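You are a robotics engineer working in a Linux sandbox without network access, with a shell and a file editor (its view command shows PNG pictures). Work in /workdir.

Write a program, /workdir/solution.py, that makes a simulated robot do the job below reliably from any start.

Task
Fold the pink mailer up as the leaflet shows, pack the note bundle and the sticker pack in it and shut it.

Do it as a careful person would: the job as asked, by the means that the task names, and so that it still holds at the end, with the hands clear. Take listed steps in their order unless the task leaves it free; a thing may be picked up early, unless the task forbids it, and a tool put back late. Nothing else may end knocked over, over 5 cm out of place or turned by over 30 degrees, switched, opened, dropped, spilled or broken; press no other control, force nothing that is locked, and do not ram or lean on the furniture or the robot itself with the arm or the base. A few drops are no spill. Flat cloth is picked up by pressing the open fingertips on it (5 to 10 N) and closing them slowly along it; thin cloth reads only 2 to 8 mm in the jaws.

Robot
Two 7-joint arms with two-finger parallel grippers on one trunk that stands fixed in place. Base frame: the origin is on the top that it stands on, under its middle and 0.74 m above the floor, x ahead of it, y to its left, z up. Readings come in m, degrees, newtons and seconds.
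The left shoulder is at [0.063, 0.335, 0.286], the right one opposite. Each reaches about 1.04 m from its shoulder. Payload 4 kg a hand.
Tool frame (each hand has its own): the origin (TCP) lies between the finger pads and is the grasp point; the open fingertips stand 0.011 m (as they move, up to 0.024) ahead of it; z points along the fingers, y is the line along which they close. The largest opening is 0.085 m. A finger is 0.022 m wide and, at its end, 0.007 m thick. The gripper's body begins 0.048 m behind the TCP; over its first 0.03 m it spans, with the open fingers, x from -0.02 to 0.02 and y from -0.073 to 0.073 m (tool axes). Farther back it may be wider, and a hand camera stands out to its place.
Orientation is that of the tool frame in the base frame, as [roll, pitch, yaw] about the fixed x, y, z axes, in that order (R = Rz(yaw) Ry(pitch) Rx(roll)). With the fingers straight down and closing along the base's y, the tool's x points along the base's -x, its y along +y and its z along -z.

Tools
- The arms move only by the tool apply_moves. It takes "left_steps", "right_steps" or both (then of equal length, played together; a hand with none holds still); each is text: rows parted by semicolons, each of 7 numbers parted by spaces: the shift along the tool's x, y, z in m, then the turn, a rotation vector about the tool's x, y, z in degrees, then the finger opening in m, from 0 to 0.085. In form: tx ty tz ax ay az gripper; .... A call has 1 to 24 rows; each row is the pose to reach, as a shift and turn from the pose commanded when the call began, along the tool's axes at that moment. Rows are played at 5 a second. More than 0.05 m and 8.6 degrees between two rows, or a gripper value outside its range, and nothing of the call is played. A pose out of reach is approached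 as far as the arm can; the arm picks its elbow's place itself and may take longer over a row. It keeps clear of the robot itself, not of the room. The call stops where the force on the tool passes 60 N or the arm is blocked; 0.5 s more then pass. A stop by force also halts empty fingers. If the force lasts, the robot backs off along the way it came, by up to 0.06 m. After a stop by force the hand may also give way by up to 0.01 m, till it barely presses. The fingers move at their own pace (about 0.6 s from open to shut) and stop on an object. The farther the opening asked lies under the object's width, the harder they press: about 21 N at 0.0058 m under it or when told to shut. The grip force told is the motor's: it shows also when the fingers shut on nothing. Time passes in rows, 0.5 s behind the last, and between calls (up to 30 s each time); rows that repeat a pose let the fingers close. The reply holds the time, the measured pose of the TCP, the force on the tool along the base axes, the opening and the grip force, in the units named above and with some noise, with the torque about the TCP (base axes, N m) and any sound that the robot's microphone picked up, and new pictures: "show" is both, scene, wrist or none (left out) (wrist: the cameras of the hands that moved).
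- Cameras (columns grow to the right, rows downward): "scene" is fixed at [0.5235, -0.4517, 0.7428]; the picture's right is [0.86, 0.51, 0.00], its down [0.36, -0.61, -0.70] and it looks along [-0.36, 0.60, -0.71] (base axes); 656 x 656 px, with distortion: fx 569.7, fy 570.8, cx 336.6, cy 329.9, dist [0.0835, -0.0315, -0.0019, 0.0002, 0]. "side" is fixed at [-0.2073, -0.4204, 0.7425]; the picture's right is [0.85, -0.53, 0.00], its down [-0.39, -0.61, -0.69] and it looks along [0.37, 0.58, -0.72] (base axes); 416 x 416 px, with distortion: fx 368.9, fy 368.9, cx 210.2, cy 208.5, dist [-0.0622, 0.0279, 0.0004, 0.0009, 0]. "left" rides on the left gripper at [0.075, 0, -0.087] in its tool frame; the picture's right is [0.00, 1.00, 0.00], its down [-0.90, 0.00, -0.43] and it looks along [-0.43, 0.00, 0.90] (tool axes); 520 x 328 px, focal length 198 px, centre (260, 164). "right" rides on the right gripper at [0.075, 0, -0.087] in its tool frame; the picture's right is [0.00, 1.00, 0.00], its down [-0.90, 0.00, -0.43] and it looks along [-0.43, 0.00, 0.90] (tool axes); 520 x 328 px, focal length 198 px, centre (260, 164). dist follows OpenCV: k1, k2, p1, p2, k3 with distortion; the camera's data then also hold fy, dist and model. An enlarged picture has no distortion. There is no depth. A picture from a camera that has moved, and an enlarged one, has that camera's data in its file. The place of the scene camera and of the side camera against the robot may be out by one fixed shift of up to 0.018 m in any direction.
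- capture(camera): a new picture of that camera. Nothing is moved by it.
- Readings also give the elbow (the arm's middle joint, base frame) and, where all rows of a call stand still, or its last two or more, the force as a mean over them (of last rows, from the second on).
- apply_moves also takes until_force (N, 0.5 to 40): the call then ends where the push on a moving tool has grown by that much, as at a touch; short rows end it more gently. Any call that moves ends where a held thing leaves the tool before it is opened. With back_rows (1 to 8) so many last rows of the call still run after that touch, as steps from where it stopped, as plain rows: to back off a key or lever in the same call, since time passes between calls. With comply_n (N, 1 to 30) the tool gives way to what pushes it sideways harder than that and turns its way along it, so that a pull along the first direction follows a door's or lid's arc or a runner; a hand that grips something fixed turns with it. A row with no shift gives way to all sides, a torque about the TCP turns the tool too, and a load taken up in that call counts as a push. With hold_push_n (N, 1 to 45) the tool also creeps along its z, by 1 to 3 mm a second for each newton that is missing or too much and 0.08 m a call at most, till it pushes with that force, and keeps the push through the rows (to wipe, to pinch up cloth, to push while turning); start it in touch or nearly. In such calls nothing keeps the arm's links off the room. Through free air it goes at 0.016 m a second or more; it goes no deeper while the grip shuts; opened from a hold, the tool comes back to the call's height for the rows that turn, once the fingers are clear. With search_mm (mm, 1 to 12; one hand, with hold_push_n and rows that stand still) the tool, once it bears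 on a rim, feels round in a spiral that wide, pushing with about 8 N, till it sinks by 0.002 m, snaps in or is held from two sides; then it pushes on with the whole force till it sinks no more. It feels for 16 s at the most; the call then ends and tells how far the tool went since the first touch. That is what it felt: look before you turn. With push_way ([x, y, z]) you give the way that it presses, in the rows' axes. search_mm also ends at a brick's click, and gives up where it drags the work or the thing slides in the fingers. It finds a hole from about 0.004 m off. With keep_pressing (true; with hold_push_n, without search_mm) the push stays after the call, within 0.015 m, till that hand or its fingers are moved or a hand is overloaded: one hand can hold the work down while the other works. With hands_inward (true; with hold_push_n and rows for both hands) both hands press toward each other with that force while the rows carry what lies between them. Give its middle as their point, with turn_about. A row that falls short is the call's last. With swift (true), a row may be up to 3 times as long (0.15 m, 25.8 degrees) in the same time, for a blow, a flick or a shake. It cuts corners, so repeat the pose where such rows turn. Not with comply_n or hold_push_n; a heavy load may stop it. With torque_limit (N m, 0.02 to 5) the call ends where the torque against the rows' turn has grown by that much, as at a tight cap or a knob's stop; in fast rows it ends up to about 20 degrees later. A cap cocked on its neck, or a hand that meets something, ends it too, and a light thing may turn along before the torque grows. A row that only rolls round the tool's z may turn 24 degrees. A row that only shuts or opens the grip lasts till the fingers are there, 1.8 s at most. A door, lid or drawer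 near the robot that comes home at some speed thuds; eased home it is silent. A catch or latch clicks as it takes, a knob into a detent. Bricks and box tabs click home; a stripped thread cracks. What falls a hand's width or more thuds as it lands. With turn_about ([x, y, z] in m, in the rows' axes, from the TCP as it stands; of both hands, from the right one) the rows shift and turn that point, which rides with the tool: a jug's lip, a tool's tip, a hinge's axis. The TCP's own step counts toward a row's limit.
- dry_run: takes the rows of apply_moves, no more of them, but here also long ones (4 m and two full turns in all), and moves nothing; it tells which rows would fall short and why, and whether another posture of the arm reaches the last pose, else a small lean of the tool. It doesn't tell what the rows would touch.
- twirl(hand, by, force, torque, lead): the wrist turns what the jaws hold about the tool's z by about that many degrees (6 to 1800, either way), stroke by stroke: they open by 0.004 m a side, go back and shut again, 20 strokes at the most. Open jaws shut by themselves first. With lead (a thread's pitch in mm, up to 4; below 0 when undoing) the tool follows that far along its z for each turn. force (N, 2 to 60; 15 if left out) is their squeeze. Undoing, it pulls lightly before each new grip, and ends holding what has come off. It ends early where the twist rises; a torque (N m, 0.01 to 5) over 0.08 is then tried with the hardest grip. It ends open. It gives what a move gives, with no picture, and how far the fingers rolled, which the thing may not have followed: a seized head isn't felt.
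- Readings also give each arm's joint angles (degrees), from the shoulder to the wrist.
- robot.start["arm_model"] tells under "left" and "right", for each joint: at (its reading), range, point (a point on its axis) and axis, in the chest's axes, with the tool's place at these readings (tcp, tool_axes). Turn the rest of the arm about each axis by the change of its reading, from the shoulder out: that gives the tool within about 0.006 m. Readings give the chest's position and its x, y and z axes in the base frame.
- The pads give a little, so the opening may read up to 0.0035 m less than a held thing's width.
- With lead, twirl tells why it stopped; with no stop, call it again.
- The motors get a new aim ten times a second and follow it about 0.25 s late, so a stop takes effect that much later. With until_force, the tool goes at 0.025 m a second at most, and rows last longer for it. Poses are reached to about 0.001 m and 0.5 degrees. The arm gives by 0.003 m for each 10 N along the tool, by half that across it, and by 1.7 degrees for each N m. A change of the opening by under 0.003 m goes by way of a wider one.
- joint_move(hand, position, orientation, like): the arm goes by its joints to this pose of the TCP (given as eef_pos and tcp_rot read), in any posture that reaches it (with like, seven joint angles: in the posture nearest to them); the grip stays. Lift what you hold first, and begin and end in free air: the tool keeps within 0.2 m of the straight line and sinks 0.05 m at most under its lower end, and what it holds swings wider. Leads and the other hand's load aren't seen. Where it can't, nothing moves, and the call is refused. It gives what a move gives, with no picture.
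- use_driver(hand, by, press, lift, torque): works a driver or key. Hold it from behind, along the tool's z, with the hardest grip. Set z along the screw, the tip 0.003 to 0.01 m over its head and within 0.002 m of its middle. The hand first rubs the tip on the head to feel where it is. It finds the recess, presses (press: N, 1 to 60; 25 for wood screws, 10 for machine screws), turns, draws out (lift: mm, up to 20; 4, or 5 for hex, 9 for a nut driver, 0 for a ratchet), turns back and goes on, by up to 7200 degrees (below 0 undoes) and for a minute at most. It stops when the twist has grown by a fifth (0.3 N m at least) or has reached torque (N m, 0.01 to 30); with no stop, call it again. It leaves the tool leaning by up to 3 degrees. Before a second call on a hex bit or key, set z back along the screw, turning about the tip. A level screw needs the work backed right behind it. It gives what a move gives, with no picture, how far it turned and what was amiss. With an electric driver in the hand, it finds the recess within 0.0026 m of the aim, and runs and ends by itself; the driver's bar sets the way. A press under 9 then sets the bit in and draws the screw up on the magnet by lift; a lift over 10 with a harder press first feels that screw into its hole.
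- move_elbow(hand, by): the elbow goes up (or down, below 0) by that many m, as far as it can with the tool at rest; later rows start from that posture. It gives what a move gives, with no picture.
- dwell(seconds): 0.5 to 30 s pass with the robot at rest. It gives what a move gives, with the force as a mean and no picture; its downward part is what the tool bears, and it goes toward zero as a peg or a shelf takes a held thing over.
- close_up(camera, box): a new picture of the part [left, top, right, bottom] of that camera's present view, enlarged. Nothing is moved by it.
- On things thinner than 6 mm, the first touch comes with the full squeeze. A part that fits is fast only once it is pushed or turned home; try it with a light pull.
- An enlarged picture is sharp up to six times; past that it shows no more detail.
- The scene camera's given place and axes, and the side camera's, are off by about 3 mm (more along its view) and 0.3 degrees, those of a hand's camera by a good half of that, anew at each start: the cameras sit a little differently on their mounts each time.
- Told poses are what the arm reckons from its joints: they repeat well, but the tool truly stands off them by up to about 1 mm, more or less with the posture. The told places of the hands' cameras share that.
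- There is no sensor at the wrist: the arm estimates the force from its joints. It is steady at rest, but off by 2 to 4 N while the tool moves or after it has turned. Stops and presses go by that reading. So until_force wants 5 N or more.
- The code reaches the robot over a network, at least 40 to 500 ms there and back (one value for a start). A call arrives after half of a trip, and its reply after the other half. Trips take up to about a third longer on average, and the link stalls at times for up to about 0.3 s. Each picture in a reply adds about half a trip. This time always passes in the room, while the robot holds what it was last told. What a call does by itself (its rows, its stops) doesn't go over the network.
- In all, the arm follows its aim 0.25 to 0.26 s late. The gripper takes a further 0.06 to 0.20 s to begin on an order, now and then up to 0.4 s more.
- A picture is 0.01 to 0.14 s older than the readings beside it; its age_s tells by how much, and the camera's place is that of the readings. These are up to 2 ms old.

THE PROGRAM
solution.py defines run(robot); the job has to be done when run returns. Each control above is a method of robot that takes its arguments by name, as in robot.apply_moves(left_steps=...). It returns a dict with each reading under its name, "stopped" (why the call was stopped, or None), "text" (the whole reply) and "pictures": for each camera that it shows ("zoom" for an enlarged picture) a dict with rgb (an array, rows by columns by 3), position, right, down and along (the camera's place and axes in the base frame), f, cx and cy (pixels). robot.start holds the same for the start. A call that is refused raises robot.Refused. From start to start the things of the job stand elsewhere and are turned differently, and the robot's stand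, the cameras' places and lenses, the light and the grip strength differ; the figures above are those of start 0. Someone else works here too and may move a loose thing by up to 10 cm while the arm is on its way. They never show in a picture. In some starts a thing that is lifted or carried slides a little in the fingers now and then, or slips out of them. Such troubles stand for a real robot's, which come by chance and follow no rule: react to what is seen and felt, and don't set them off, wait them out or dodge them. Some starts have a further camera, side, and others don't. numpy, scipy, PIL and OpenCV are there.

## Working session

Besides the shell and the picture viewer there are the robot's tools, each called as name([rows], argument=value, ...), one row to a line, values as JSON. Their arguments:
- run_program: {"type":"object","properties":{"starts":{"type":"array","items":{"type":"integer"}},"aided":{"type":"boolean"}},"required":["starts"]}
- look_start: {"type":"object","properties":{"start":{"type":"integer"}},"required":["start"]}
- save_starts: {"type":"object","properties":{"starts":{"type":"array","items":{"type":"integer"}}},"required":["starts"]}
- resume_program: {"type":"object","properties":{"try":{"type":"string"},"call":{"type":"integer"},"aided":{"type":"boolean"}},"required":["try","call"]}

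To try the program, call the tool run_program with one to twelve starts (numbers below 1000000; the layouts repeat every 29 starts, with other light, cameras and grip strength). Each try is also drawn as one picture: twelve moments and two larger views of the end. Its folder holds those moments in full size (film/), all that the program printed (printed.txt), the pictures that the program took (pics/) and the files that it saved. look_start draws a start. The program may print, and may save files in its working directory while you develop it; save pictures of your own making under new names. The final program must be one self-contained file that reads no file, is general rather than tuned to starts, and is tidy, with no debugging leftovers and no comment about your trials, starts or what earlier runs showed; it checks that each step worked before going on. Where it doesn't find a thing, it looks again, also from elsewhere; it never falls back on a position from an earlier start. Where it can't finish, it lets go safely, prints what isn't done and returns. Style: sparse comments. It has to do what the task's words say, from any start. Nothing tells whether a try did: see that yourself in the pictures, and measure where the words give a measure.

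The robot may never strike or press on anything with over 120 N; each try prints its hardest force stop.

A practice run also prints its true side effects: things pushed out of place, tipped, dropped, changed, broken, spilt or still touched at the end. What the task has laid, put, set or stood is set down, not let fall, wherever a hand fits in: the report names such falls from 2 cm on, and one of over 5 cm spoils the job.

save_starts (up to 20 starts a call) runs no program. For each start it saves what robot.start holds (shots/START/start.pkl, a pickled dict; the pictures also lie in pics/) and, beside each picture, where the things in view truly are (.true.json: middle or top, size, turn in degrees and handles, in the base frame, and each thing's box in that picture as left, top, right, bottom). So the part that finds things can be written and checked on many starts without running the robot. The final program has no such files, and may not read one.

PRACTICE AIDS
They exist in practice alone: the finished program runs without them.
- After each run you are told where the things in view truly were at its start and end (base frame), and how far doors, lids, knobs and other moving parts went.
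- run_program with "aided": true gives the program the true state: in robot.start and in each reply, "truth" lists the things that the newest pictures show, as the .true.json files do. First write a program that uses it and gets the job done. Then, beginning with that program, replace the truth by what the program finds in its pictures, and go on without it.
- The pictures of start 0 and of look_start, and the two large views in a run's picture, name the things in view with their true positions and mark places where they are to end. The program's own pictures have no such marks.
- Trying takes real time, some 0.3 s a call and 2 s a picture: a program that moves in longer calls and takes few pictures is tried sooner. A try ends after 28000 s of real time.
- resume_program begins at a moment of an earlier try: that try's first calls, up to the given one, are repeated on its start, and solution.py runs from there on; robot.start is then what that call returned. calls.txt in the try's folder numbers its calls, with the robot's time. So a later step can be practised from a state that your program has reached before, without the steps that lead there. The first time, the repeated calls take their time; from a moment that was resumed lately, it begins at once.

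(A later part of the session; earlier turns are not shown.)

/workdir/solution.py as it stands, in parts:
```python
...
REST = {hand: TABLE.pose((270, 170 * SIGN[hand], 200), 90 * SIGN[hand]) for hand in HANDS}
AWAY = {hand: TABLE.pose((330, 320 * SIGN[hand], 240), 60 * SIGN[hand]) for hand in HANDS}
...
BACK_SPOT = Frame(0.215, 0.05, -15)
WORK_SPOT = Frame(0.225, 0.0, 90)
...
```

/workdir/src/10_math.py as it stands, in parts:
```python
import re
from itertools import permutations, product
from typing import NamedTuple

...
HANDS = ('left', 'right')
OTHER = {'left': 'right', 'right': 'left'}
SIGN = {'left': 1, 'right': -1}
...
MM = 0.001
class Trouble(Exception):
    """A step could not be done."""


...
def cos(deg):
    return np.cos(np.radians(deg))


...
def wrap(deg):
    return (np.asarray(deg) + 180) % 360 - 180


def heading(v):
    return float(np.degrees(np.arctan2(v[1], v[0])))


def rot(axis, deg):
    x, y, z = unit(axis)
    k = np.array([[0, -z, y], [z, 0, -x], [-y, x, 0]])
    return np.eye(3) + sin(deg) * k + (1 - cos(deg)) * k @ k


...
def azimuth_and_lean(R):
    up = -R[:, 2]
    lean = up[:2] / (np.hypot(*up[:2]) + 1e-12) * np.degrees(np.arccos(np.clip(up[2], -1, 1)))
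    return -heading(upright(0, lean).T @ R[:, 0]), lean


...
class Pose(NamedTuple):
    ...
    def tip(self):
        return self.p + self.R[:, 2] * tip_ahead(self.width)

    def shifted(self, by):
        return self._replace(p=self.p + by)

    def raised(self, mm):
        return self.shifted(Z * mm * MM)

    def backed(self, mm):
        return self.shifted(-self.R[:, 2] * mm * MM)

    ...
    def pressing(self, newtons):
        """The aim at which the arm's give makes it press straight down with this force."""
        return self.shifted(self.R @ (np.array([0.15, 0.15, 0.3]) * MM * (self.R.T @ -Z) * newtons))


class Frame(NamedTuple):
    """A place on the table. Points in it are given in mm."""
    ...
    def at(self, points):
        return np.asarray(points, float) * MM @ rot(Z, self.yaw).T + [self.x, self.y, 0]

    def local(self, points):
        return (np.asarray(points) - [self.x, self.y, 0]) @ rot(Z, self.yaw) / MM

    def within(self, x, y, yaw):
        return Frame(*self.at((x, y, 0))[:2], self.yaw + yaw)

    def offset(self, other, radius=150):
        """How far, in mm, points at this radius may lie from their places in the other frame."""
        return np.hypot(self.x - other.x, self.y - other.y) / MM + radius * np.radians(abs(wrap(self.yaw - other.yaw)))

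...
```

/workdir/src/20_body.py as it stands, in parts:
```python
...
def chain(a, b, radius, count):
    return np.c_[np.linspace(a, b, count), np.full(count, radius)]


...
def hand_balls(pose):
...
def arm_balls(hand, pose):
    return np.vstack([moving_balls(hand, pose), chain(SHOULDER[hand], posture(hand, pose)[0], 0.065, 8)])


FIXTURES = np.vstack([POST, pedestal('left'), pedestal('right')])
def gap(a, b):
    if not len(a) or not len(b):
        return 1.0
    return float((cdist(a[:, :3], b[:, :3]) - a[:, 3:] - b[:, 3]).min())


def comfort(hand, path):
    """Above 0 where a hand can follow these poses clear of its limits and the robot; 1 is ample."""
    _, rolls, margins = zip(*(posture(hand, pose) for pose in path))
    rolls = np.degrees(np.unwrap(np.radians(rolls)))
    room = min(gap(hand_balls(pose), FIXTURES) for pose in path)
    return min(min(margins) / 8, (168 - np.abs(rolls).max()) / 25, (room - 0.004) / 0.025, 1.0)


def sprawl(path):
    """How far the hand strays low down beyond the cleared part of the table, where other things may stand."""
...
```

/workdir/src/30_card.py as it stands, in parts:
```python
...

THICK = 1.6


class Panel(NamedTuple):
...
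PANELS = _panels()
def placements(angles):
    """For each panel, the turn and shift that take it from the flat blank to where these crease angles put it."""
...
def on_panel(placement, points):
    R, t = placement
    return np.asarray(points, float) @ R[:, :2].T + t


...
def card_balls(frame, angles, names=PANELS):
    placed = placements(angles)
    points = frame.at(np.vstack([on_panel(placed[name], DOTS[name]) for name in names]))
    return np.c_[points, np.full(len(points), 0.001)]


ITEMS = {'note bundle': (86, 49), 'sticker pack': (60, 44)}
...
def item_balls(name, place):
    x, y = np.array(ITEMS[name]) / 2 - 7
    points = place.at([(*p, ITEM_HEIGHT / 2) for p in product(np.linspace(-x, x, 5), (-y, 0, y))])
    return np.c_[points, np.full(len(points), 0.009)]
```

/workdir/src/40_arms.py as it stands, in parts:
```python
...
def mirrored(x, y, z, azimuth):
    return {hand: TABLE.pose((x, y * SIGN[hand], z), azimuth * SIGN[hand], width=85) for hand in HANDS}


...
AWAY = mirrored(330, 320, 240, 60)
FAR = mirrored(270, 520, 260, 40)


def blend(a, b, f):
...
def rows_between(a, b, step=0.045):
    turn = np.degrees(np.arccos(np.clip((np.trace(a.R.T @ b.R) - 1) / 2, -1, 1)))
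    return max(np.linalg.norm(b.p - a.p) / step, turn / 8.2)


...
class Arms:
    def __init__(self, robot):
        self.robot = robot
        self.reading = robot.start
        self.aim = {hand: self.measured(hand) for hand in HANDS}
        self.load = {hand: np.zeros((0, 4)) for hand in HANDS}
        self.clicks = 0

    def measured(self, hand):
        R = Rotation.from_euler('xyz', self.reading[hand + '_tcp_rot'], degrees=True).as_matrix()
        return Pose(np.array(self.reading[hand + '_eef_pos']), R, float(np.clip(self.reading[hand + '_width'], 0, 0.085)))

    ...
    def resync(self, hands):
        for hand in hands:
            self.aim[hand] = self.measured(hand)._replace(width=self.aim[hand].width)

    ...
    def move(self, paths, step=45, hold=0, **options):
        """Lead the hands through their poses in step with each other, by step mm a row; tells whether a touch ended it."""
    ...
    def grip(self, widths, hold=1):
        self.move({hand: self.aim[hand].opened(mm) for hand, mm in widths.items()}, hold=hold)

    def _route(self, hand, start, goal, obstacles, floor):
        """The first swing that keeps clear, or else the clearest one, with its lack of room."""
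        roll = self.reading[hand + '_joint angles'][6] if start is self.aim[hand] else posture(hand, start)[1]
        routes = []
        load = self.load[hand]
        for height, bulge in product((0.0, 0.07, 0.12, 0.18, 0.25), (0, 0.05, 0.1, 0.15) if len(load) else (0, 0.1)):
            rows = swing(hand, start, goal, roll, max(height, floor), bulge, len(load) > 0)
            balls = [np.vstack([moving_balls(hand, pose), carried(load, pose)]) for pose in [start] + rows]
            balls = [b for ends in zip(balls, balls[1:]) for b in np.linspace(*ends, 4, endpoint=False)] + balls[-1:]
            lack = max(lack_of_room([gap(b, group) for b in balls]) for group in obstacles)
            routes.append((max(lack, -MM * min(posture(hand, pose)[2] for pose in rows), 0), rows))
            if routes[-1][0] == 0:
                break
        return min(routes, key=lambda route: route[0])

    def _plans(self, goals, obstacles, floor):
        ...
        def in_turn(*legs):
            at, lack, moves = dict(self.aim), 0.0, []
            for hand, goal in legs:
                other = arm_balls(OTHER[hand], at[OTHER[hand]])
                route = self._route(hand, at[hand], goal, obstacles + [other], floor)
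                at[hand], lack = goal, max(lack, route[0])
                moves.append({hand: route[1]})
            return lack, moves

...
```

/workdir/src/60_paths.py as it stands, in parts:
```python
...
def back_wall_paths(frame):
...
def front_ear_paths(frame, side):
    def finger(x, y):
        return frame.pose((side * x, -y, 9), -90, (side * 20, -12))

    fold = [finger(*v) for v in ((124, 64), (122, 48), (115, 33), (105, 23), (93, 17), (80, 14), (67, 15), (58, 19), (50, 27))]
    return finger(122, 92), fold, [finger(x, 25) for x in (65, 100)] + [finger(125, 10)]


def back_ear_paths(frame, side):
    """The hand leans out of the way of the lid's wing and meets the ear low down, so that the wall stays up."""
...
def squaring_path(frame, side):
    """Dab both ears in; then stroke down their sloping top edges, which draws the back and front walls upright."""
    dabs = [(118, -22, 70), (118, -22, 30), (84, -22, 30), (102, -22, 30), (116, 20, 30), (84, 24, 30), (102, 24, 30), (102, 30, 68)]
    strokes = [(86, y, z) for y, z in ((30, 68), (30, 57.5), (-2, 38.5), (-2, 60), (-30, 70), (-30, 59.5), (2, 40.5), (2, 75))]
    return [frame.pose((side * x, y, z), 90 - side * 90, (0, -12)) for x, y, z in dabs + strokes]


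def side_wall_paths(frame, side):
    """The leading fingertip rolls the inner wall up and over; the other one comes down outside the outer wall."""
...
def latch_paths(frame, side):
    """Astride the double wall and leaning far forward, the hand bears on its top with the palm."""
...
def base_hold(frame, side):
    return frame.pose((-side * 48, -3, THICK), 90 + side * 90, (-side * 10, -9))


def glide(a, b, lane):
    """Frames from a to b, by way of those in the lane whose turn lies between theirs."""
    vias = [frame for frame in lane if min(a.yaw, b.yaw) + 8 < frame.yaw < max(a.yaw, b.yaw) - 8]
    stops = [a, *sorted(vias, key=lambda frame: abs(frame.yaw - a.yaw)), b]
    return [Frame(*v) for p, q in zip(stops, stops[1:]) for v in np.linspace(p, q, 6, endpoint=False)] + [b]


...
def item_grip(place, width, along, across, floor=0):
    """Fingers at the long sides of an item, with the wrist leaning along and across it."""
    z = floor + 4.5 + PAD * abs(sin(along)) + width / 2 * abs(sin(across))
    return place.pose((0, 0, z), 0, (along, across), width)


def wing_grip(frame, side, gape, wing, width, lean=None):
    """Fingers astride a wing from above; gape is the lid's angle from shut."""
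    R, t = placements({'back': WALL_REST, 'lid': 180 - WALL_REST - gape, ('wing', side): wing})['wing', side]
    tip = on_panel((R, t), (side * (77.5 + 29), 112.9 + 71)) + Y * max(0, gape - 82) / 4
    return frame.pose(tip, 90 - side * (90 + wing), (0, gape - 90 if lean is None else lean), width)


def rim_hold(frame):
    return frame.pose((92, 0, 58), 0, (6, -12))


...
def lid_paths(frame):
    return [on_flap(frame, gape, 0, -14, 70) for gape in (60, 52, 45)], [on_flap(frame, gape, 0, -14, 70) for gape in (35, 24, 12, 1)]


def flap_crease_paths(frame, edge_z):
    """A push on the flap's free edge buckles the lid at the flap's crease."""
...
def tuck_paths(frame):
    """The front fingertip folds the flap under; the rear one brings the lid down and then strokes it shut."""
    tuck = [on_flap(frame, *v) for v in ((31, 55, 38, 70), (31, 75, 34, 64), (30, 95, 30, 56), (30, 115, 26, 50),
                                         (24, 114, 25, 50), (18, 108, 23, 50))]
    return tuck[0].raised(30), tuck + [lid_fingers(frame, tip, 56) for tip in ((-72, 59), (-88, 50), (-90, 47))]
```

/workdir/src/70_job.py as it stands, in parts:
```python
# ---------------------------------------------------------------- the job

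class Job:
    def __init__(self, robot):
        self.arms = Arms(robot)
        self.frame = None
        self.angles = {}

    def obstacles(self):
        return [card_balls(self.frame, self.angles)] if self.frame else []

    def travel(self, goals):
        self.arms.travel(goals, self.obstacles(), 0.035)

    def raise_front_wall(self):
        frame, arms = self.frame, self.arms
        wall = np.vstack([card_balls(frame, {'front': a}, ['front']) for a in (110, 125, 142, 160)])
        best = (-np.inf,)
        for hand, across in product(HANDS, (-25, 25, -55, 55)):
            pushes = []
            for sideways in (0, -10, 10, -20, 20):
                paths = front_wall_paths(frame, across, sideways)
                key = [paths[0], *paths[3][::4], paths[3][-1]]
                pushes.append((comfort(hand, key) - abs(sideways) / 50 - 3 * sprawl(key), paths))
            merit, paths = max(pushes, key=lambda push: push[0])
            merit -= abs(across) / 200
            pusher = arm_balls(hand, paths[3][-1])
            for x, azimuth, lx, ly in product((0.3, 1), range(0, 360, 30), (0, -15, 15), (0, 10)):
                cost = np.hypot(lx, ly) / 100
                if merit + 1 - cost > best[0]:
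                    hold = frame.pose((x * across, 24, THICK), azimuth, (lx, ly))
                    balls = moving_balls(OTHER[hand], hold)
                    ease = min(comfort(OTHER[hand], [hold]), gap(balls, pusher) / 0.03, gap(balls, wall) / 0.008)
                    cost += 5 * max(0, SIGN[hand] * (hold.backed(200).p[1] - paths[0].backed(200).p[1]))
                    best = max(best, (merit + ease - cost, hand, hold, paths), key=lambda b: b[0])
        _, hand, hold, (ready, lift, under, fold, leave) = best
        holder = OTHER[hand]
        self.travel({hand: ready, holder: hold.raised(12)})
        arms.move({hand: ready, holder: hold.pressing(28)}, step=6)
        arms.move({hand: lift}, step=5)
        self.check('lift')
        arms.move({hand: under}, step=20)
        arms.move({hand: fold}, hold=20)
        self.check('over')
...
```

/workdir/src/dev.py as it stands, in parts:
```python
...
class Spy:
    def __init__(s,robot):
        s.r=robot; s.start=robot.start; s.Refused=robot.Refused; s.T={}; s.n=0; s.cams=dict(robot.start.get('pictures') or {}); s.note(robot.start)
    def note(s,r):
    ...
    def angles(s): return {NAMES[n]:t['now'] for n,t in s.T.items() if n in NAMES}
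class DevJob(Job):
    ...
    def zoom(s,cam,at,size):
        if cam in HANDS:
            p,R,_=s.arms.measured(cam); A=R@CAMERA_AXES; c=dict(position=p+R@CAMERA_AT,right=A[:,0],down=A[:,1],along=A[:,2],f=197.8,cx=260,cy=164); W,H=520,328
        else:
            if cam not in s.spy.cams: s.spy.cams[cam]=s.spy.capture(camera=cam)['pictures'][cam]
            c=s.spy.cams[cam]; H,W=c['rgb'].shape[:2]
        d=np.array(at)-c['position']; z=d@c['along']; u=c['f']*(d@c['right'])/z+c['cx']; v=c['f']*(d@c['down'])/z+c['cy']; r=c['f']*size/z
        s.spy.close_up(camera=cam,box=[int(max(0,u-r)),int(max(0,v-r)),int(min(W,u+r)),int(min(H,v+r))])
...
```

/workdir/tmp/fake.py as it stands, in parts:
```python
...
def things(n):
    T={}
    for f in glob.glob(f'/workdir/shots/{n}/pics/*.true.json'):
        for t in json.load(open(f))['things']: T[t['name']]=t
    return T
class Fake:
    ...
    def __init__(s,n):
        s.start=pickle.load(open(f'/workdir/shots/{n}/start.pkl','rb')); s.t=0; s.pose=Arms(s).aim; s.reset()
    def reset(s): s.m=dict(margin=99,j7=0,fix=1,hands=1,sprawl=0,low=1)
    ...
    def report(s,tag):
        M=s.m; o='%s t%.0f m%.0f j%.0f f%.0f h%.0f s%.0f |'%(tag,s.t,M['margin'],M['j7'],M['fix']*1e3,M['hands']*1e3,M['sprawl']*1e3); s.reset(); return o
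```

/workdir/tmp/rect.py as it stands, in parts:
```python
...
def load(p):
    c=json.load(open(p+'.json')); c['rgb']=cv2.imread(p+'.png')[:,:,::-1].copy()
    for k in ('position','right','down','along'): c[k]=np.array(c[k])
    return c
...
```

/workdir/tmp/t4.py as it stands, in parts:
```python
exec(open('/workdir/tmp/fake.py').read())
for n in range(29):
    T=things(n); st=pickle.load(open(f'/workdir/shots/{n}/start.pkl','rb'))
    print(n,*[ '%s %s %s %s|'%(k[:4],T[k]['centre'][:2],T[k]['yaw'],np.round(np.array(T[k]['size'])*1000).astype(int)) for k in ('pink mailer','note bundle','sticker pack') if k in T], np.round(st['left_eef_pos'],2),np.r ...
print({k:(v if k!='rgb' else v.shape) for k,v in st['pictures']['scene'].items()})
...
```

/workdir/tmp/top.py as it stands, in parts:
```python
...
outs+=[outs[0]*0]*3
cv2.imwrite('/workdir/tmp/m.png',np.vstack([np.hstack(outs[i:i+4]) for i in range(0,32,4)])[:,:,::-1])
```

```bash
cd /workdir && python3 - <<'EOF'
p='src/70_job.py'; s=open(p).read()
a=s.index('    def raise_front_wall'); b=s.index('        _, hand, hold, (ready')
search=s[a:b]
body=search.split('\n',2)[2]
body='\n'.join(l[4:] for l in body.split('\n'))
plan='''# ---------------------------------------------------------------- choosing hands and places

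def best_of(choices):
    choices = list(choices)
    if not choices:
        raise Trouble('no hand has room for it')
    return max(choices, key=lambda choice: choice[0])


def choose_front_wall(frame):
    """The hand that lifts the front wall, the other one's hold on the base, and the lifting paths."""
'''+body.replace('max(pushes, key=lambda push: push[0])','best_of(pushes)').replace("max(best, (merit + ease - cost, hand, hold, paths), key=lambda b: b[0])","best_of([best, (merit + ease - cost, hand, hold, paths)])")+'''    return best[1:]


def choose_carry(frames):
    """The hand that leads the blank through these frames by its front wall, and its path."""
    grips = []
    for hand, x, azimuth, lean in product(HANDS, (-30, 30, -60, 60), (0, 180), (0, -12, 12, -24, 24)):
        path = [frame.pose((x, -56.8, 26), azimuth, (lean, 0)) for frame in frames]
        grips.append((comfort(hand, [path[0].opened(36)] + path[::2]) - abs(lean) / 100 - abs(x) / 500, hand, path))
    return best_of(grips)[1:]


def sweep(frame):
    """Balls that cover the table wherever the blank and the fingers will pass."""
    flat = glide(frame, BACK_SPOT, FLAT_LANE)
    balls = [card_balls(at, {})[::2] for at in flat]
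    balls += [card_balls(at, {'back': 90, 'front': 90})[::2] for at in glide(BACK_SPOT, WORK_SPOT, RAISED_LANE)]
    fingers = [(frame if frame.yaw > -35 else FRONT_SPOT).at([(x, -130, 10) for x in (-55, 0, 55)]), BACK_SPOT.at([(0, 285, 10)]),
               WORK_SPOT.at([(side * x, y, 10) for side in (1, -1) for x, y in ((215, 0), (160, 100), (125, -90))])]
    return np.vstack(balls + [np.c_[points, np.full(len(points), 0.018)] for points in fingers])


def choose_grasp(name, place, targets, around):
    """The hand, its poses at the item and at the best of the targets, and where the other hand waits meanwhile.

    A target is a place, the lean across it, its floor's height, what stands around it and a cost.
    """
    def ease(hand, pose, near):
        opened = pose.opened(width + 24)
        return min(comfort(hand, [opened]), gap(hand_balls(opened), near) / 0.012,
                   gap(arm_balls(hand, pose), waiting[hand][-1][1]) / 0.03) - 8 * sprawl([opened])

    width = ITEMS[name][1]
    waiting = {hand: [(spot[OTHER[hand]], arm_balls(OTHER[hand], spot[OTHER[hand]])) for spot in (AWAY, FAR)] for hand in HANDS}
    best = (-np.inf,)
    for hand, along in product(HANDS, (0, 12, -12, 21, -21, 30, -30)):
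        picks = [(item_grip(place.within(0, 0, turn), width, along, across), abs(across) / 30 + abs(along) / 150)
                 for turn, across in product((0, 180), (0, -7, 7, -14, 14))]
        merit, pick = best_of((ease(hand, pose, around) - cost, pose) for pose, cost in picks)
        for target, across, floor, near, cost in targets:
            if merit - cost > best[0]:
                put = item_grip(target, width, along, across, floor)
                best = best_of([best, (min(merit, ease(hand, put, near)) - cost, hand, pick, put)])
    if best[0] < -1.5:
        raise Trouble('no hand has room to move the ' + name)
    _, hand, pick, put = best
    arm = np.vstack([arm_balls(hand, pose) for pose in (pick.raised(50), put.raised(50))])
    return hand, pick, put, best_of((min(gap(arm, balls), 0.05), pose) for pose, balls in waiting[hand])[1]


'''
open('src/65_choose.py','w').write(plan)
job='''# ---------------------------------------------------------------- the job

TRIES = 4
LID = ['lid', 'flap', ('wing', 1), ('wing', -1)]


class Job:
    def __init__(self, robot):
        self.arms = Arms(robot)
        self.frame = None
        self.angles = {}
        self.unsure = set()
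        self.items = {}
        self.latched = set()

    def steps(self):
        """Each step's name, the test that it is done, and the way to do it."""
        for name in ITEMS:
            yield 'clear the %s out of the way' % name, partial(self.is_clear, name), partial(self.clear_away, name)
        yield 'raise the front wall', lambda: self.angle('front') > 58, self.raise_front_wall
        yield 'raise the back wall', lambda: self.angle('back') > 58, self.raise_back_wall
        for side, word in SIDES:
            yield 'fold in the %s ears' % word, partial(self.ears_are_in, side), partial(self.fold_ears, side)
        for side, word in SIDES[::-1]:
            yield 'lock the %s side wall' % word, partial(self.side_is_locked, side), partial(self.roll_side, side)
        for name in ITEMS:
            yield 'pack the ' + name, partial(self.is_packed, name), partial(self.pack, name)
        yield 'lower the lid with its wings inside', self.lid_is_down, self.lower_lid
        yield 'tuck in the flap', self.is_shut, self.tuck_flap

    def achieve(self, what, done, act):
        for _ in range(TRIES):
            if done():
                return
            try:
                act()
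            except Trouble as trouble:
                print('While trying to %s: %s.' % (what, trouble))
                self.let_go()
            self.inspect()
        if not done():
            raise Stuck('could not ' + what)

    def angle(self, name):
        return self.angles.get(name, 0.0)

    def gape(self):
        return 180 - self.angle('back') - self.angle('lid')

    def is_clear(self, name):
        return gap(item_balls(name, self.items[name]), sweep(self.frame)) > 0.012

    def ears_are_in(self, side):
        return min(self.angle(('front ear', side)), self.angle(('back ear', side))) > 50

    def side_is_locked(self, side):
        return side in self.latched and self.angle(('outer', side)) > 78

    def is_packed(self, name):
        balls = item_balls(name, self.items[name])
        return bool((np.abs(self.frame.local(balls[:, :3])[:, :2] - (0, 3)) < (68, 46)).all())

    def lid_is_down(self):
        return self.gape() < 35 and min(self.angle(('wing', side)) for side in (1, -1)) > 70

    def is_shut(self):
        return self.gape() < 4 and self.angle('flap') > 70

    def expect(self, angles):
        self.angles.update(angles)
        self.unsure.update(angles)

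    def obstacles(self, but=None):
        return [card_balls(self.frame, self.angles)] + [item_balls(*item) for item in self.items.items() if item[0] != but]

    def travel(self, goals, floor=0.035, but=None):
        self.arms.travel(goals, self.obstacles(but) if self.frame else [], floor)

    def inspect(self):
        self.travel(REST, 0.08)
        self.look()

    def arrive(self, goals):
        """Go to where a step begins, and see that the mailer still lies as the step was planned."""
        planned = self.frame
        self.travel(goals)
        self.look()
        if self.frame.offset(planned) > 7:
            raise Trouble('the mailer has moved')
        self.frame = planned

    def let_go(self):
        arms = self.arms
        arms.resync(HANDS)
        for hand in HANDS:
            pose = arms.measured(hand)
            if pose.tip[2] < 0.16:
                pose = pose.opened(min(85, pose.width / MM + 12))
                arms.move({hand: [pose, pose, pose.backed(70)]}, step=15)

    def pin(self, hand, ready, hold, approach=()):
        way = [*approach, hold.raised(12)]
        self.arrive({hand: ready, OTHER[hand]: way[0]})
        if approach:
            self.arms.move({OTHER[hand]: way[1:]}, step=20)
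        self.arms.move({hand: ready, OTHER[hand]: hold.pressing(27)}, step=6)
        self.check('pinned')
        if abs(self.arms.measured(OTHER[hand]).tip[2] - hold.tip[2] - 0.001) > 0.005:
            raise Trouble('the holding finger met something else than the card')

    def turn_blank(self):
        """Turn the flat blank between two fingertips, till its front wall is clear of the robot."""
        frames = glide(self.frame, FRONT_SPOT, FLAT_LANE)
        self.arrive({hand: peg(hand, self.frame, 7).raised(15) for hand in HANDS})
        self.arms.move({hand: [peg(hand, self.frame, 7), peg(hand, self.frame)] for hand in HANDS}, step=6)
        self.check('pegs')
        self.arms.move({hand: [peg(hand, frame) for frame in frames] for hand in HANDS}, step=12)
        self.check('turned')
        self.frame = FRONT_SPOT
        self.arms.move({hand: [peg(hand, FRONT_SPOT, 4), peg(hand, FRONT_SPOT, 4).raised(30)] for hand in HANDS})

    def carry_blank(self, spot, lane):
        arms = self.arms
        hand, path = choose_carry(glide(self.frame, spot, lane))
        top = self.frame.at((0, -56.3 * cos(self.angle('front')), 0)) - self.frame.at((0, 0, 0))
        over = path[0].opened(36).shifted(0.7 * top)
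        self.arrive({hand: over.raised(42), OTHER[hand]: AWAY[OTHER[hand]]})
        arms.move({hand: [over, path[0].opened(20), path[0]]}, step=25, hold=3)
        self.check('grip')
        if arms.measured(hand).width < 0.0008:
            raise Trouble('the fingers missed the front wall')
        arms.move({hand: path[1:]}, step=20)
        self.check('carried')
        self.frame = spot
        arms.grip({hand: 25})
        arms.move({hand: path[-1].opened(25).raised(45)})

    def bring_to(self, spot, lane):
        self.achieve('bring the mailer within reach', lambda: self.frame.offset(spot) < 30, partial(self.carry_blank, spot, lane))

    def raise_front_wall(self):
        self.achieve('turn the blank', lambda: self.frame.yaw > -38, self.turn_blank)
        arms = self.arms
        hand, hold, (ready, lift, under, fold, leave) = choose_front_wall(self.frame)
        self.pin(hand, ready, hold)
        self.expect({'front': 80})
        arms.move({hand: lift}, step=5)
        self.check('lift')
        arms.move({hand: under}, step=20)
        arms.move({hand: fold}, hold=20)
        self.check('over')
        arms.move({hand: leave})
        arms.move({OTHER[hand]: hold.raised(25)})

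    def raise_back_wall(self):
        self.bring_to(BACK_SPOT, FLAT_LANE)
        arms = self.arms
        ready, lift, under, fold, leave = back_wall_paths(self.frame)
        *approach, hold = (self.frame.pose(tip, -90, (24, -16)) for tip in ((10, -22, 75), (4, -22, 25), (0, -29, 4.5)))
        self.pin('left', ready, hold, approach)
        self.expect({'back': 78, 'lid': -22, 'flap': 16})
        arms.move({'left': lift}, step=5)
        self.check('lift')
        arms.move({'left': under}, step=20)
        arms.move({'left': fold}, step=15, hold=20)
        self.check('over')
        arms.move({'left': leave[:-2]}, step=5)
        arms.move({'left': leave[-2:]}, step=20)
        arms.move({'right': [hold.raised(12), *approach[::-1]]}, step=20)

    def fold_ears(self, side):
        self.bring_to(WORK_SPOT, RAISED_LANE)
        arms, hand = self.arms, HANDS[side < 0]
        hold = base_hold(self.frame, side)
        ready, fold, leave = front_ear_paths(self.frame, side)
        self.pin(hand, ready, hold)
        self.expect({('front ear', side): 78, ('back ear', side): 78})
        arms.move({hand: fold}, hold=15)
        self.check('ear')
        arms.move({hand: leave}, step=8)
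        behind, fold, leave = back_ear_paths(self.frame, side)
        arms.move({hand: behind}, step=25)
        arms.move({hand: fold}, step=15, hold=15)
        self.check('ear')
        arms.move({hand: leave}, step=8)
        arms.move({OTHER[hand]: hold.raised(25)})

    def roll_side(self, side):
        self.bring_to(WORK_SPOT, RAISED_LANE)
        arms, hand = self.arms, HANDS[side < 0]
        hold = base_hold(self.frame, side)
        ready, lift, under, roll = side_wall_paths(self.frame, side)
        strokes = squaring_path(self.frame, side)
        self.pin(hand, strokes[0], hold)
        arms.move({hand: strokes}, step=10)
        arms.move({hand: [ready.raised(60), ready]})
        self.check('squared')
        self.expect({(name, side): 90 for name in ('outer', 'rim', 'inner', 'front ear', 'back ear')})
        arms.move({hand: lift}, step=5)
        self.check('lift')
        arms.move({hand: under}, step=20)
        self.check('under')
        arms.move({hand: roll}, step=10)
        self.check('roll')
        press, seated, leave = latch_paths(self.frame, side)
        arms.clicks = 0
        arms.move({hand: press}, step=8, hold=1)
        for _ in range(5):
            arms.move({hand: [seated.opened(0)] * 4 + [seated.opened(12)] * 3})
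            self.check('latch')
            if arms.clicks >= 2:
                self.latched.add(side)
                break
        arms.move({hand: leave}, step=15)
        arms.move({OTHER[hand]: hold.raised(25)})

    def move_item(self, name, targets, clearance):
        arms, width, planned = self.arms, ITEMS[name][1], self.items[name]
        around = np.vstack(self.obstacles(name))
        hand, pick, put, wait = choose_grasp(name, planned, targets, around[around[:, 2] > 0.004])
        self.arrive({hand: pick.opened(80).backed(50), OTHER[hand]: wait})
        place = self.items[name]
        if place._replace(yaw=planned.yaw).offset(planned) > 10 or abs(wrap(2 * (place.yaw - planned.yaw))) > 16:
            raise Trouble('the %s has moved' % name)
        pick = pick.shifted((place.x - planned.x, place.y - planned.y, 0))
        arms.move({hand: [pick.opened(width + 24).backed(25), pick.opened(width + 20)]}, step=10)
        arms.grip({hand: 0}, hold=2)
        self.check('gripped')
        arms.move({hand: pick.opened(0).raised(20)}, step=8)
        arms.load[hand] = chain((-0.035, 0, 0.012), (0.035, 0, 0.012), 0.024, 4)
        self.travel({hand: put.opened(0).raised(clearance)}, but=name)
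        self.check('carried')
        arms.move({hand: put.opened(0).raised(12)}, step=15)
        arms.move({hand: put.opened(0)}, step=4)
        self.check('down')
        arms.load[hand] = arms.load[hand][:0]
        arms.grip({hand: width + 7}, hold=2)
        self.items[name] = Frame(*put.tip[:2], heading(put.R[:, 0]))
        arms.move({hand: put.opened(width + 7).backed(clearance + 10)}, step=12)

    def clear_away(self, name):
        place, others = self.items[name], np.vstack([item_balls(*item) for item in self.items.items() if item[0] != name])
        busy, targets = sweep(self.frame), []
        for x, y in product(np.arange(0.14, 0.33, 0.02), np.arange(-0.44, 0.45, 0.02)):
            if abs(y) > 0.22 and gap(np.array([[x, y, 0, 0.045]]), np.vstack([busy, others])) > 0:
                for yaw in range(0, 180, 30):
                    spot = Frame(x, y, yaw)
                    balls = item_balls(name, spot)
                    if gap(balls, busy) > 0.022 and gap(balls, others) > 0.025 and self.is_bare(name, spot):
                        targets += [(spot.within(0, 0, turn), 0, 0, others, np.hypot(x - place.x, y - place.y) / 2)
                                    for turn in (0, 180)]
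        self.move_item(name, sorted(targets, key=lambda target: target[-1]), 28)

    def pack(self, name):
        self.bring_to(WORK_SPOT, RAISED_LANE)
        inside = [self.frame.local((*place[:2], 0))[0] for other, place in self.items.items() if other != name and self.is_packed(other)]
        lid = card_balls(self.frame, self.angles, LID)
        self.move_item(name, [(self.frame.within(half * 33, 4, turn * 90), half * turn * 12, THICK, lid, 0)
                              for half, turn in product((1, -1), (1, -1)) if all(half * x <= 0 for x in inside)], 78)

    def lower_lid(self):
        def both(*stages):
            return {hand: [wing_grip(frame.within(0, 20 * np.clip((82 - stage[0]) / 38, 0, 1), 0), SIGN[hand], *stage)
                           for stage in stages] for hand in HANDS}

        def leave_wing(hand):
            arms.grip({hand: 28})
            out = arms.aim[hand].shifted(0.04 * (Z - arms.aim[hand].R[:, 2]) / 1.85)
            arms.move({hand: [out, out.shifted(Y * 0.075 * SIGN[hand])]}, step=20)

        self.bring_to(WORK_SPOT, RAISED_LANE)
        arms, frame, gape = self.arms, self.frame, self.gape()
        self.arrive({hand: poses[0].raised(45) for hand, poses in both((gape, 0, 64, -8)).items()})
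        arms.move(both((gape, 0, 64, -8), (gape, 0, 24, -8)))
        self.check('astride')
        arms.move(both(*[(g, 0, width, -8) for g, width in np.linspace((gape, 17), (82, 0), 4)]), step=5, hold=2)
        self.check('upright')
        if min(arms.measured(hand).width for hand in HANDS) < 0.0008:
            raise Trouble('the fingers missed a wing')
        arms.move(both(*[(82, wing, 0) for wing in range(8, 97, 8)], *[(g, 92, 0) for g in np.linspace(80, 44, 8)]))
        self.check('lowered')
        self.frame = frame.within(0, 20, 0)
        self.expect({'lid': 48, 'flap': 16, ('wing', 1): 88, ('wing', -1): 88})
        hold, press = lid_paths(self.frame)
        leave_wing('right')
        self.travel({'right': hold[0]})
        arms.move({'right': hold}, step=8)
        self.check('top')
        leave_wing('left')
        self.check('out')
        arms.move({'right': press}, step=6, hold=15)
        self.check('pressed')
        self.angles['lid'] = 82
        arms.move({'right': press[-1].raised(40)}, step=10)

    def tuck_flap(self):
        arms, hold = self.arms, rim_hold(self.frame)
        ready = flap_crease_paths(self.frame, 0)[0]
        self.pin('right', ready, hold)
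        _, push, leave = flap_crease_paths(self.frame, on_panel(placements(self.angles)['flap'], (0, 272.5))[2])
        arms.move({'right': push}, step=5, hold=12)
        self.check('creased')
        arms.move({'right': leave}, step=6)
        self.expect({'lid': 62, 'flap': 60})
        ready, tuck = tuck_paths(self.frame)
        self.travel({'right': ready})
        self.look()
        if self.angle('flap') < 42:
            raise Trouble('the flap did not take a crease')
        self.expect({'lid': 93, 'flap': 86})
        arms.move({'right': tuck[:4]}, step=5)
        self.check('folded')
        arms.move({'right': tuck[4:]}, step=5, hold=15)
        self.check('shut')
        arms.move({'right': tuck[-1].raised(40), 'left': hold.raised(30)}, step=10)


'''
open(p,'w').write(job)
p='src/10_math.py'; s=open(p).read()
s=s.replace("import re\n","import re\nfrom functools import partial\n").replace('''    """A step could not be done."""
''','''    """An attempt at a step went wrong."""


class Stuck(Exception):
    """The job cannot go on."""
''')
open(p,'w').write(s)
p='src/30_card.py'; s=open(p).read()
s=s.replace("THICK = 1.6\n","THICK = 1.6\nSIDES = ((-1, 'left'), (1, 'right'))\n")
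open(p,'w').write(s)
EOF
cat > tmp/t2.py <<'EOF'
exec(open('/workdir/tmp/fake.py').read())
class J(Job):
    def check(*a,**k): pass
    def look(s): pass
    def is_bare(s,name,spot):
        l,w=ITEMS[name]; p=spot.at([(a*(l/2+15),b*(w/2+15),0) for a in(1,-1) for b in (1,-1)])
        return (p[:,0]<(0.40 if s.rev else 0.31)).all() and (np.abs(p[:,1])<0.40).all()
    def side_is_locked(s,side): return s.angle(('outer',side))>80
    def pin(s,*a):
        try: super().pin(*a)
        except Trouble as e:
            if 'holding' not in str(e): raise
    def achieve(s,what,done,act):
        if done(): return
        act(); s.inspect(); s.o.append(s.r.report(''.join(w[0] for w in what.split() if w!='the')))
        if not done(): s.o.append('NOT DONE')
cg=choose_grasp
def choose_grasp(name,place,*a):
    r=cg(name,place,*a); h,pk,put,w=r
    j.o.append('[%s %s pick%.1f lean%s put%.1f %s]'%(name[0],h[0],comfort(h,[pk.opened(73)]),np.round(rot(Z,-place.yaw)[:2,:2]@azimuth_and_lean(pk.R)[1]).astype(int),comfort(h,[put]),np.round(put.tip[:2],2))); return r
om=Arms.measured
Arms.measured=lambda s,h: om(s,h)._replace(width=max(0.002,om(s,h).width))
for n in map(int,sys.argv[1:]) if sys.argv[1:] else range(29):
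    r=Fake(n); j=J(r); j.r=r; T=things(n); F=lambda t:Frame(*t['centre'][:2],t['yaw']); j.frame=F(T['pink mailer']); j.rev=j.frame.yaw<0; j.items={k:F(T[k]) for k in ITEMS}; j.o=[]; t0=time.time()
    j.inspect(); r.reset()
    try:
        for what,done,act in j.steps():
            if not sys.argv[1:] and what.split()[0] in ('fold','lock','lower','tuck'):
                j.frame=WORK_SPOT; j.angles={k:90 for k in PANELS if k not in LID}; j.angles.update(back=87,lid=-21,flap=16); continue
            j.achieve(what,done,act)
    except Trouble as e: j.o.append('!!!! '+what+': '+str(e))
    print(n,*[x for x in j.o if sys.argv[1:] or not x.startswith('rbw')],'%.1fs'%(time.time()-t0))
EOF
python3 tmp/t2.py 24 3
```

```text
24 [s r pick1.0 lean[30  7] put0.0 [ 0.14 -0.3 ]] !!!! clear the sticker pack out of the way: there is no clear way for the hands 3.5s
3 [n r pick1.0 lean[12  0] put1.0 [ 0.28 -0.3 ]] cnboow t28 m8 j129 f98 h107 s0 | [s l pick1.0 lean[12  0] put1.0 [ 0.18 -0.34]] cspoow t46 m23 j129 f34 h48 s4 | tb t65 m-3 j129 f88 h48 s6 | rfw t111 m18 j129 f52 h-44 s0 | bmwr t124 m15 j129 f58 h89 s0 | rbw t157 m-1 j129 f74 h47 s54 | bmwr t179 m12 j129 f38 h65 s0 | file t209 m2 j129 f61 h29 s38 | fire t238 m2 j129 f61 h29 s38 | lrsw t291 m-0 j129 f92 h24 s23 | llsw t343 m-0 j129 f92 h24 s23 | [n l pick1.0 lean[0 0] put1.0 [0.22 0.03]] pnb t363 m18 j129 f85 h97 s0 | [s l pick1.0 lean[12  0] put1.0 [ 0.22 -0.03]] psp t383 m14 j129 f34 h31 s4 | llwiwi t419 m8 j148 f58 h19 s25 | tif t451 m6 j137 f104 h13 s0 | NOT DONE 6.0s
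```

```bash
cd /workdir && cat > tmp/t4.py <<'EOF'
exec(open('/workdir/tmp/fake.py').read())
import matplotlib; matplotlib.use('Agg'); import matplotlib.pyplot as plt
EOF
python3 tmp/t4.py; cat > tmp/t4.py <<'EOF'
exec(open('/workdir/tmp/fake.py').read())
tiles=[]
for n in range(29):
    st=pickle.load(open(f'/workdir/shots/{n}/start.pkl','rb')); T=things(n); F=lambda t:Frame(*t['centre'][:2],t['yaw'])
    S=0.0035
    xs=np.arange(0.50,-0.15,-S); ys=np.arange(0.56,-0.56,-S); P=np.stack([*np.meshgrid(xs,ys,indexing='ij'),np.zeros((len(xs),len(ys)))],-1)
    best=np.zeros((*P.shape[:2],3),np.uint8); bs=np.full(P.shape[:2],-1e9)
    for c in st['pictures'].values():
        d=P-c['position']; z=d@c['along']; u=(d@c['right'])/z; v=(d@c['down'])/z; r2=u*u+v*v; k=c.get('dist',[0,0]); g=1+k[0]*r2+k[1]*r2*r2; g[r2>2.5]=99
        im=cv2.remap(c['rgb'],(u*g*c['f']+c['cx']).astype('f4'),(v*g*c['f']+c['cy']).astype('f4'),1); sc=im.max(-1).astype(float)-im.min(-1)
        m=sc>bs; best[m]=im[m]; bs[m]=sc[m]
    M=np.zeros(P.shape[:2],np.uint8)
    for x,y,z,r in sweep(F(T['pink mailer'])):
        if z<0.03: cv2.circle(M,(int((0.56-y)/S),int((0.5-x)/S)),int((r+0.012)/S),255,-1)
    cv2.drawContours(best,cv2.findContours(M,0,1)[0],-1,(255,255,0),1)
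    for k in ITEMS:
        for x,y,z,r in item_balls(k,F(T[k])): cv2.circle(best,(int((0.56-y)/S),int((0.5-x)/S)),2,(255,255,255) if 'n'==k[0] else (0,80,255),-1)
    for y in (.33,-.33): cv2.circle(best,(int((0.56-y)/S),int(0.44/S)),13,(255,0,0),1)
    cv2.putText(best,str(n),(3,15),0,0.5,(255,255,255)); tiles.append(best)
tiles.append(tiles[0]*0)
cv2.imwrite('/workdir/tmp/m.png',np.vstack([np.hstack(tiles[i:i+5]) for i in range(0,30,5)])[...,::-1])
EOF
python3 tmp/t4.py
```

```text
Traceback (most recent call last):
  File "/workdir/tmp/t4.py", line 2, in <module>
    import matplotlib; matplotlib.use('Agg'); import matplotlib.pyplot as plt
    ^^^^^^^^^^^^^^^^^
ModuleNotFoundError: No module named 'matplotlib'
```

View /workdir/tmp/m.png

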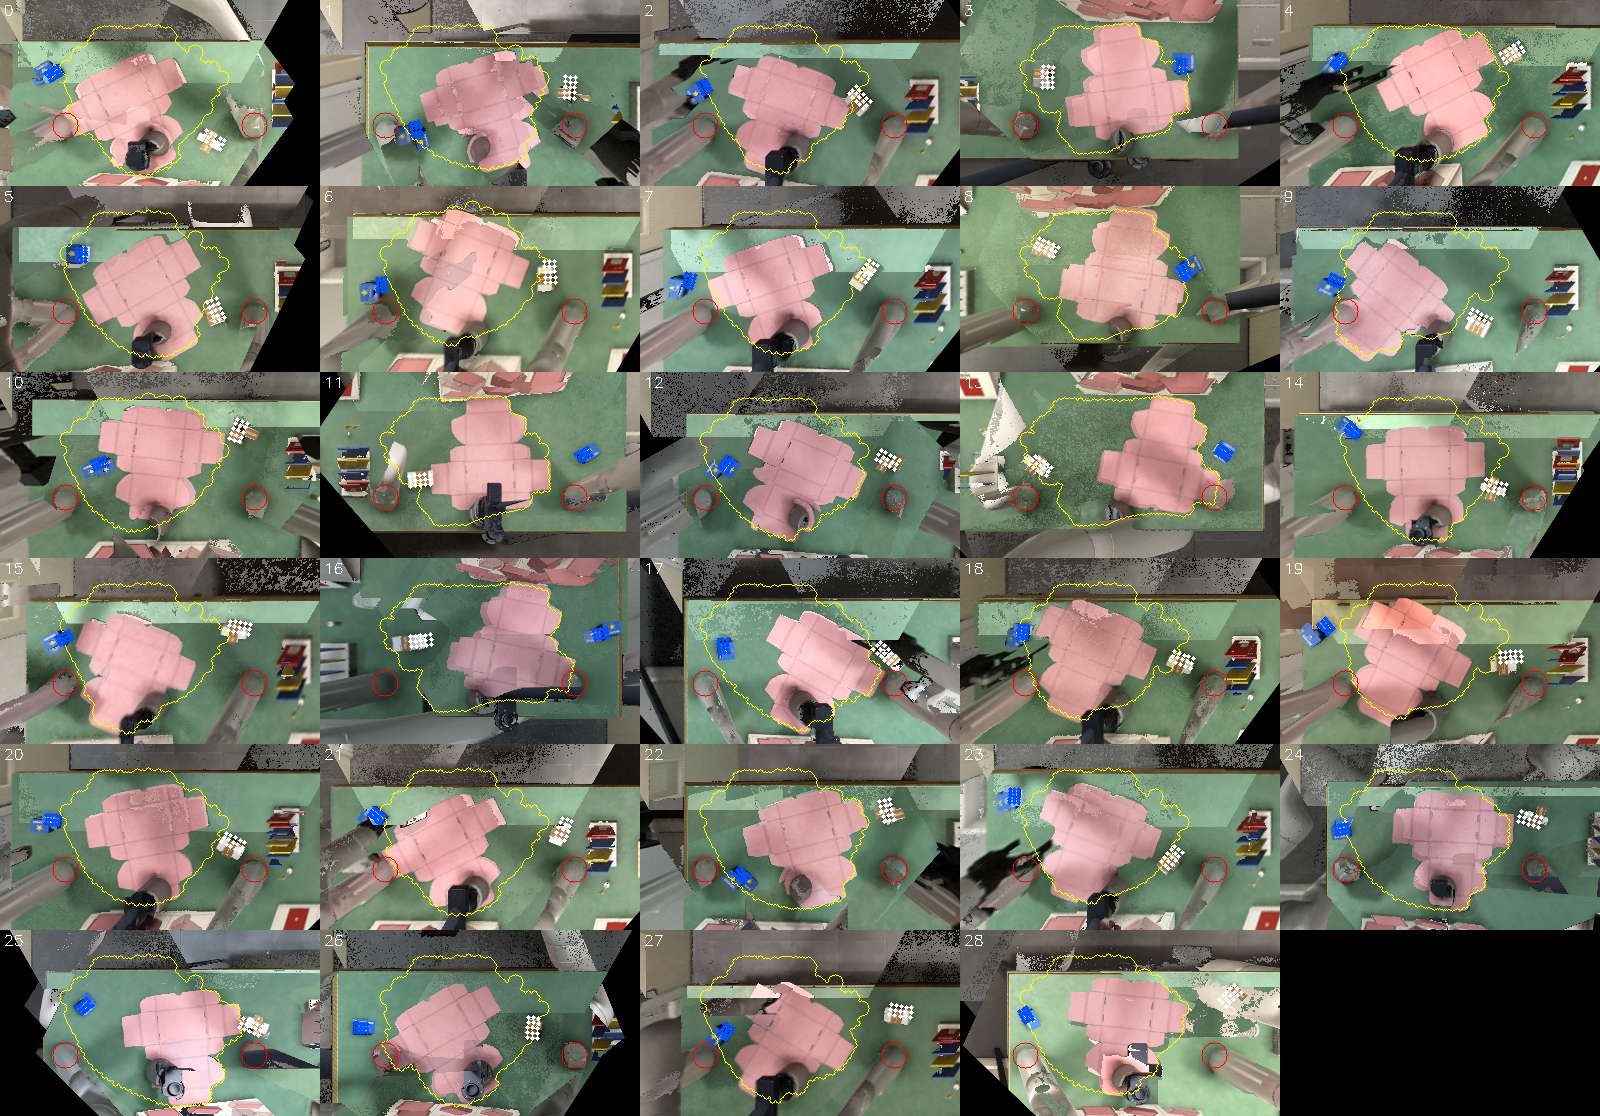

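```bash
cd /workdir && python3 - <<'EOF'
p='src/65_choose.py'; s=open(p).read()
a=s.index('def choose_grasp')
s=s[:a]+'''def grasps(name, place, targets, around):
    """Ways to move an item, best first: the hand, its poses at the item and at a target, and the other hand's place.

    A target is a place, the lean across it, its floor's height, what stands around it and a cost.
    """
    def ease(hand, pose, near):
        opened = pose.opened(width + 24)
        return min(comfort(hand, [opened, opened.raised(50)]), gap(hand_balls(opened), near) / 0.012,
                   gap(arm_balls(hand, pose), waiting[hand][-1][1]) / 0.03) - 3 * sprawl([opened])

    width = ITEMS[name][1]
    waiting = {hand: [(spot[OTHER[hand]], arm_balls(OTHER[hand], spot[OTHER[hand]])) for spot in (AWAY, FAR)] for hand in HANDS}
    ways = []
    for hand, along, turn in product(HANDS, (0, 12, -12, 21, -21, 30, -30), (0, 180)):
        picks = [(item_grip(place.within(0, 0, turn), width, along, across), abs(across) / 30) for across in (0, -7, 7, -14, 14)]
        merit, pick = best_of((ease(hand, pose, around) - cost - abs(along) / 100, pose) for pose, cost in picks)
        best = (-1.5 - merit,)
        for target, across, floor, near, cost in targets:
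            if 1 - cost > best[0]:
                put = item_grip(target, width, along, across, floor)
                best = best_of([best, (ease(hand, put, near) - cost - rows_between(pick, put, 1) / 200, put)])
        if len(best) > 1:
            ways.append((merit + best[0] + min(merit, best[0]), hand, pick, best[1]))
    for _, hand, pick, put in sorted(ways, key=lambda way: -way[0]):
        arm = np.vstack([arm_balls(hand, pose) for pose in (pick.raised(50), put.raised(50))])
        yield hand, pick, put, best_of((min(gap(arm, balls), 0.05), pose) for pose, balls in waiting[hand])[1]


'''
open(p,'w').write(s)

p='src/40_arms.py'; s=open(p).read()
s=s.replace('''        self.load = {hand: np.zeros((0, 4)) for hand in HANDS}
''','''        self.laden = None
''')
s=s.replace("def _route(self, hand, start, goal, obstacles, floor):","def route(self, hand, start, goal, obstacles, floor, laden=False):")
s=s.replace('''        load = self.load[hand]
''','''        laden = laden or hand == self.laden
        load = LOAD if laden else LOAD[:0]
''').replace("if len(load) else (0, 0.1)","if laden else (0, 0.1)").replace("bulge, len(load) > 0)","bulge, laden)").replace("self._route","self.route")
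s=s.replace("FAR = mirrored(270, 520, 260, 40)\n","FAR = mirrored(270, 520, 260, 40)\nLOAD = chain((-0.03, 0, 0.01), (0.03, 0, 0.01), 0.024, 4)\n")
open(p,'w').write(s)

p='src/70_job.py'; s=open(p).read()
s=s.replace('''        hand, pick, put, wait = choose_grasp(name, planned, targets, around[around[:, 2] > 0.004])
''','''        for hand, pick, put, wait in grasps(name, planned, targets, around[around[:, 2] > 0.004]):
            obstacles = [FIXTURES, around, arm_balls(OTHER[hand], wait)]
            if arms.route(hand, pick.raised(25), put.raised(clearance), obstacles, 0.035, True)[0] < 0.004:
                break
        else:
            raise Stuck('no hand has room to move the ' + name)
''')
s=s.replace("arms.load[hand] = chain((-0.035, 0, 0.012), (0.035, 0, 0.012), 0.024, 4)","arms.laden = hand").replace("arms.load[hand] = arms.load[hand][:0]","arms.laden = None")
s=s.replace("arms.grip({hand: 0}, hold=2)\n        self.check('gripped')","arms.grip({hand: width - 14}, hold=2)\n        self.check('gripped')")
s=s.replace("pick.opened(0).raised(20)","pick.opened(width - 14).raised(25)").replace("put.opened(0)","put.opened(width - 14)")
s=s.replace("np.arange(-0.44, 0.45, 0.02)","np.arange(-0.46, 0.47, 0.02)")
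open(p,'w').write(s)

p='tmp/t2.py'; s=open(p).read()
s=s.replace("(a*(l/2+15),b*(w/2+15),0)","(a*(l/2+15),b*(w/2+35),0)")
s=s.replace("return (p[:,0]<(0.40 if s.rev else 0.31)).all() and (np.abs(p[:,1])<0.40).all()","q=(p[:,:2]-s.leaf)*(-1 if s.rev else 1); return ((q<(0.555,0.455))&(q>(0.08,-0.45))).all()")
a=s.index('cg=choose'); b=s.index('om=Arms')
s=s[:a]+'''cg=grasps
def grasps(name,place,*a):
    for r in cg(name,place,*a):
        h,pk,put,w=r
        j.o.append('[%s %s %.1f %s %.1f %s]'%(name[0],h[0],comfort(h,[pk.opened(73)]),np.round(rot(Z,-place.yaw)[:2,:2]@azimuth_and_lean(pk.R)[1]).astype(int),comfort(h,[put]),np.round(put.tip[:2],2))); yield r
'''+s[b:]
s=s.replace("j.o=[]; t0","j.leaf=T['leaflet']['centre'][:2]; j.o=[]; t0").replace("except Trouble as e: j.o","except (Trouble,Stuck) as e: j.o")
open(p,'w').write(s)
EOF
python3 - <<'EOF'
exec(open('/workdir/tmp/fake.py').read())
for n in range(29):
    T=things(n); print(n,T.get('leaflet',{}).get('centre'),T.get('slotted wall',{}).get('centre'),end=' | ')
EOF
```

```text
0 None None | 1 None [0.222, -0.545, 0.044] | 2 None None | 3 [0.52, -0.096, 0.133] None | 4 None None | 5 None None | 6 None None | 7 None None | 8 [0.507, 0.084, 0.133] None | 9 None None | 10 None [0.272, -0.495, 0.044] | 11 [0.506, -0.063, 0.133] None | 12 None None | 13 [0.515, -0.098, 0.133] None | 14 None None | 15 None None | 16 [0.504, -0.172, 0.133] None | 17 None [0.222, -0.545, 0.044] | 18 None None | 19 None None | 20 None None | 21 None None | 22 None [0.222, -0.545, 0.044] | 23 None None | 24 None None | 25 None [0.222, -0.545, 0.044] | 26 None None | 27 None None | 28 None [0.222, -0.545, 0.044] | 
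```

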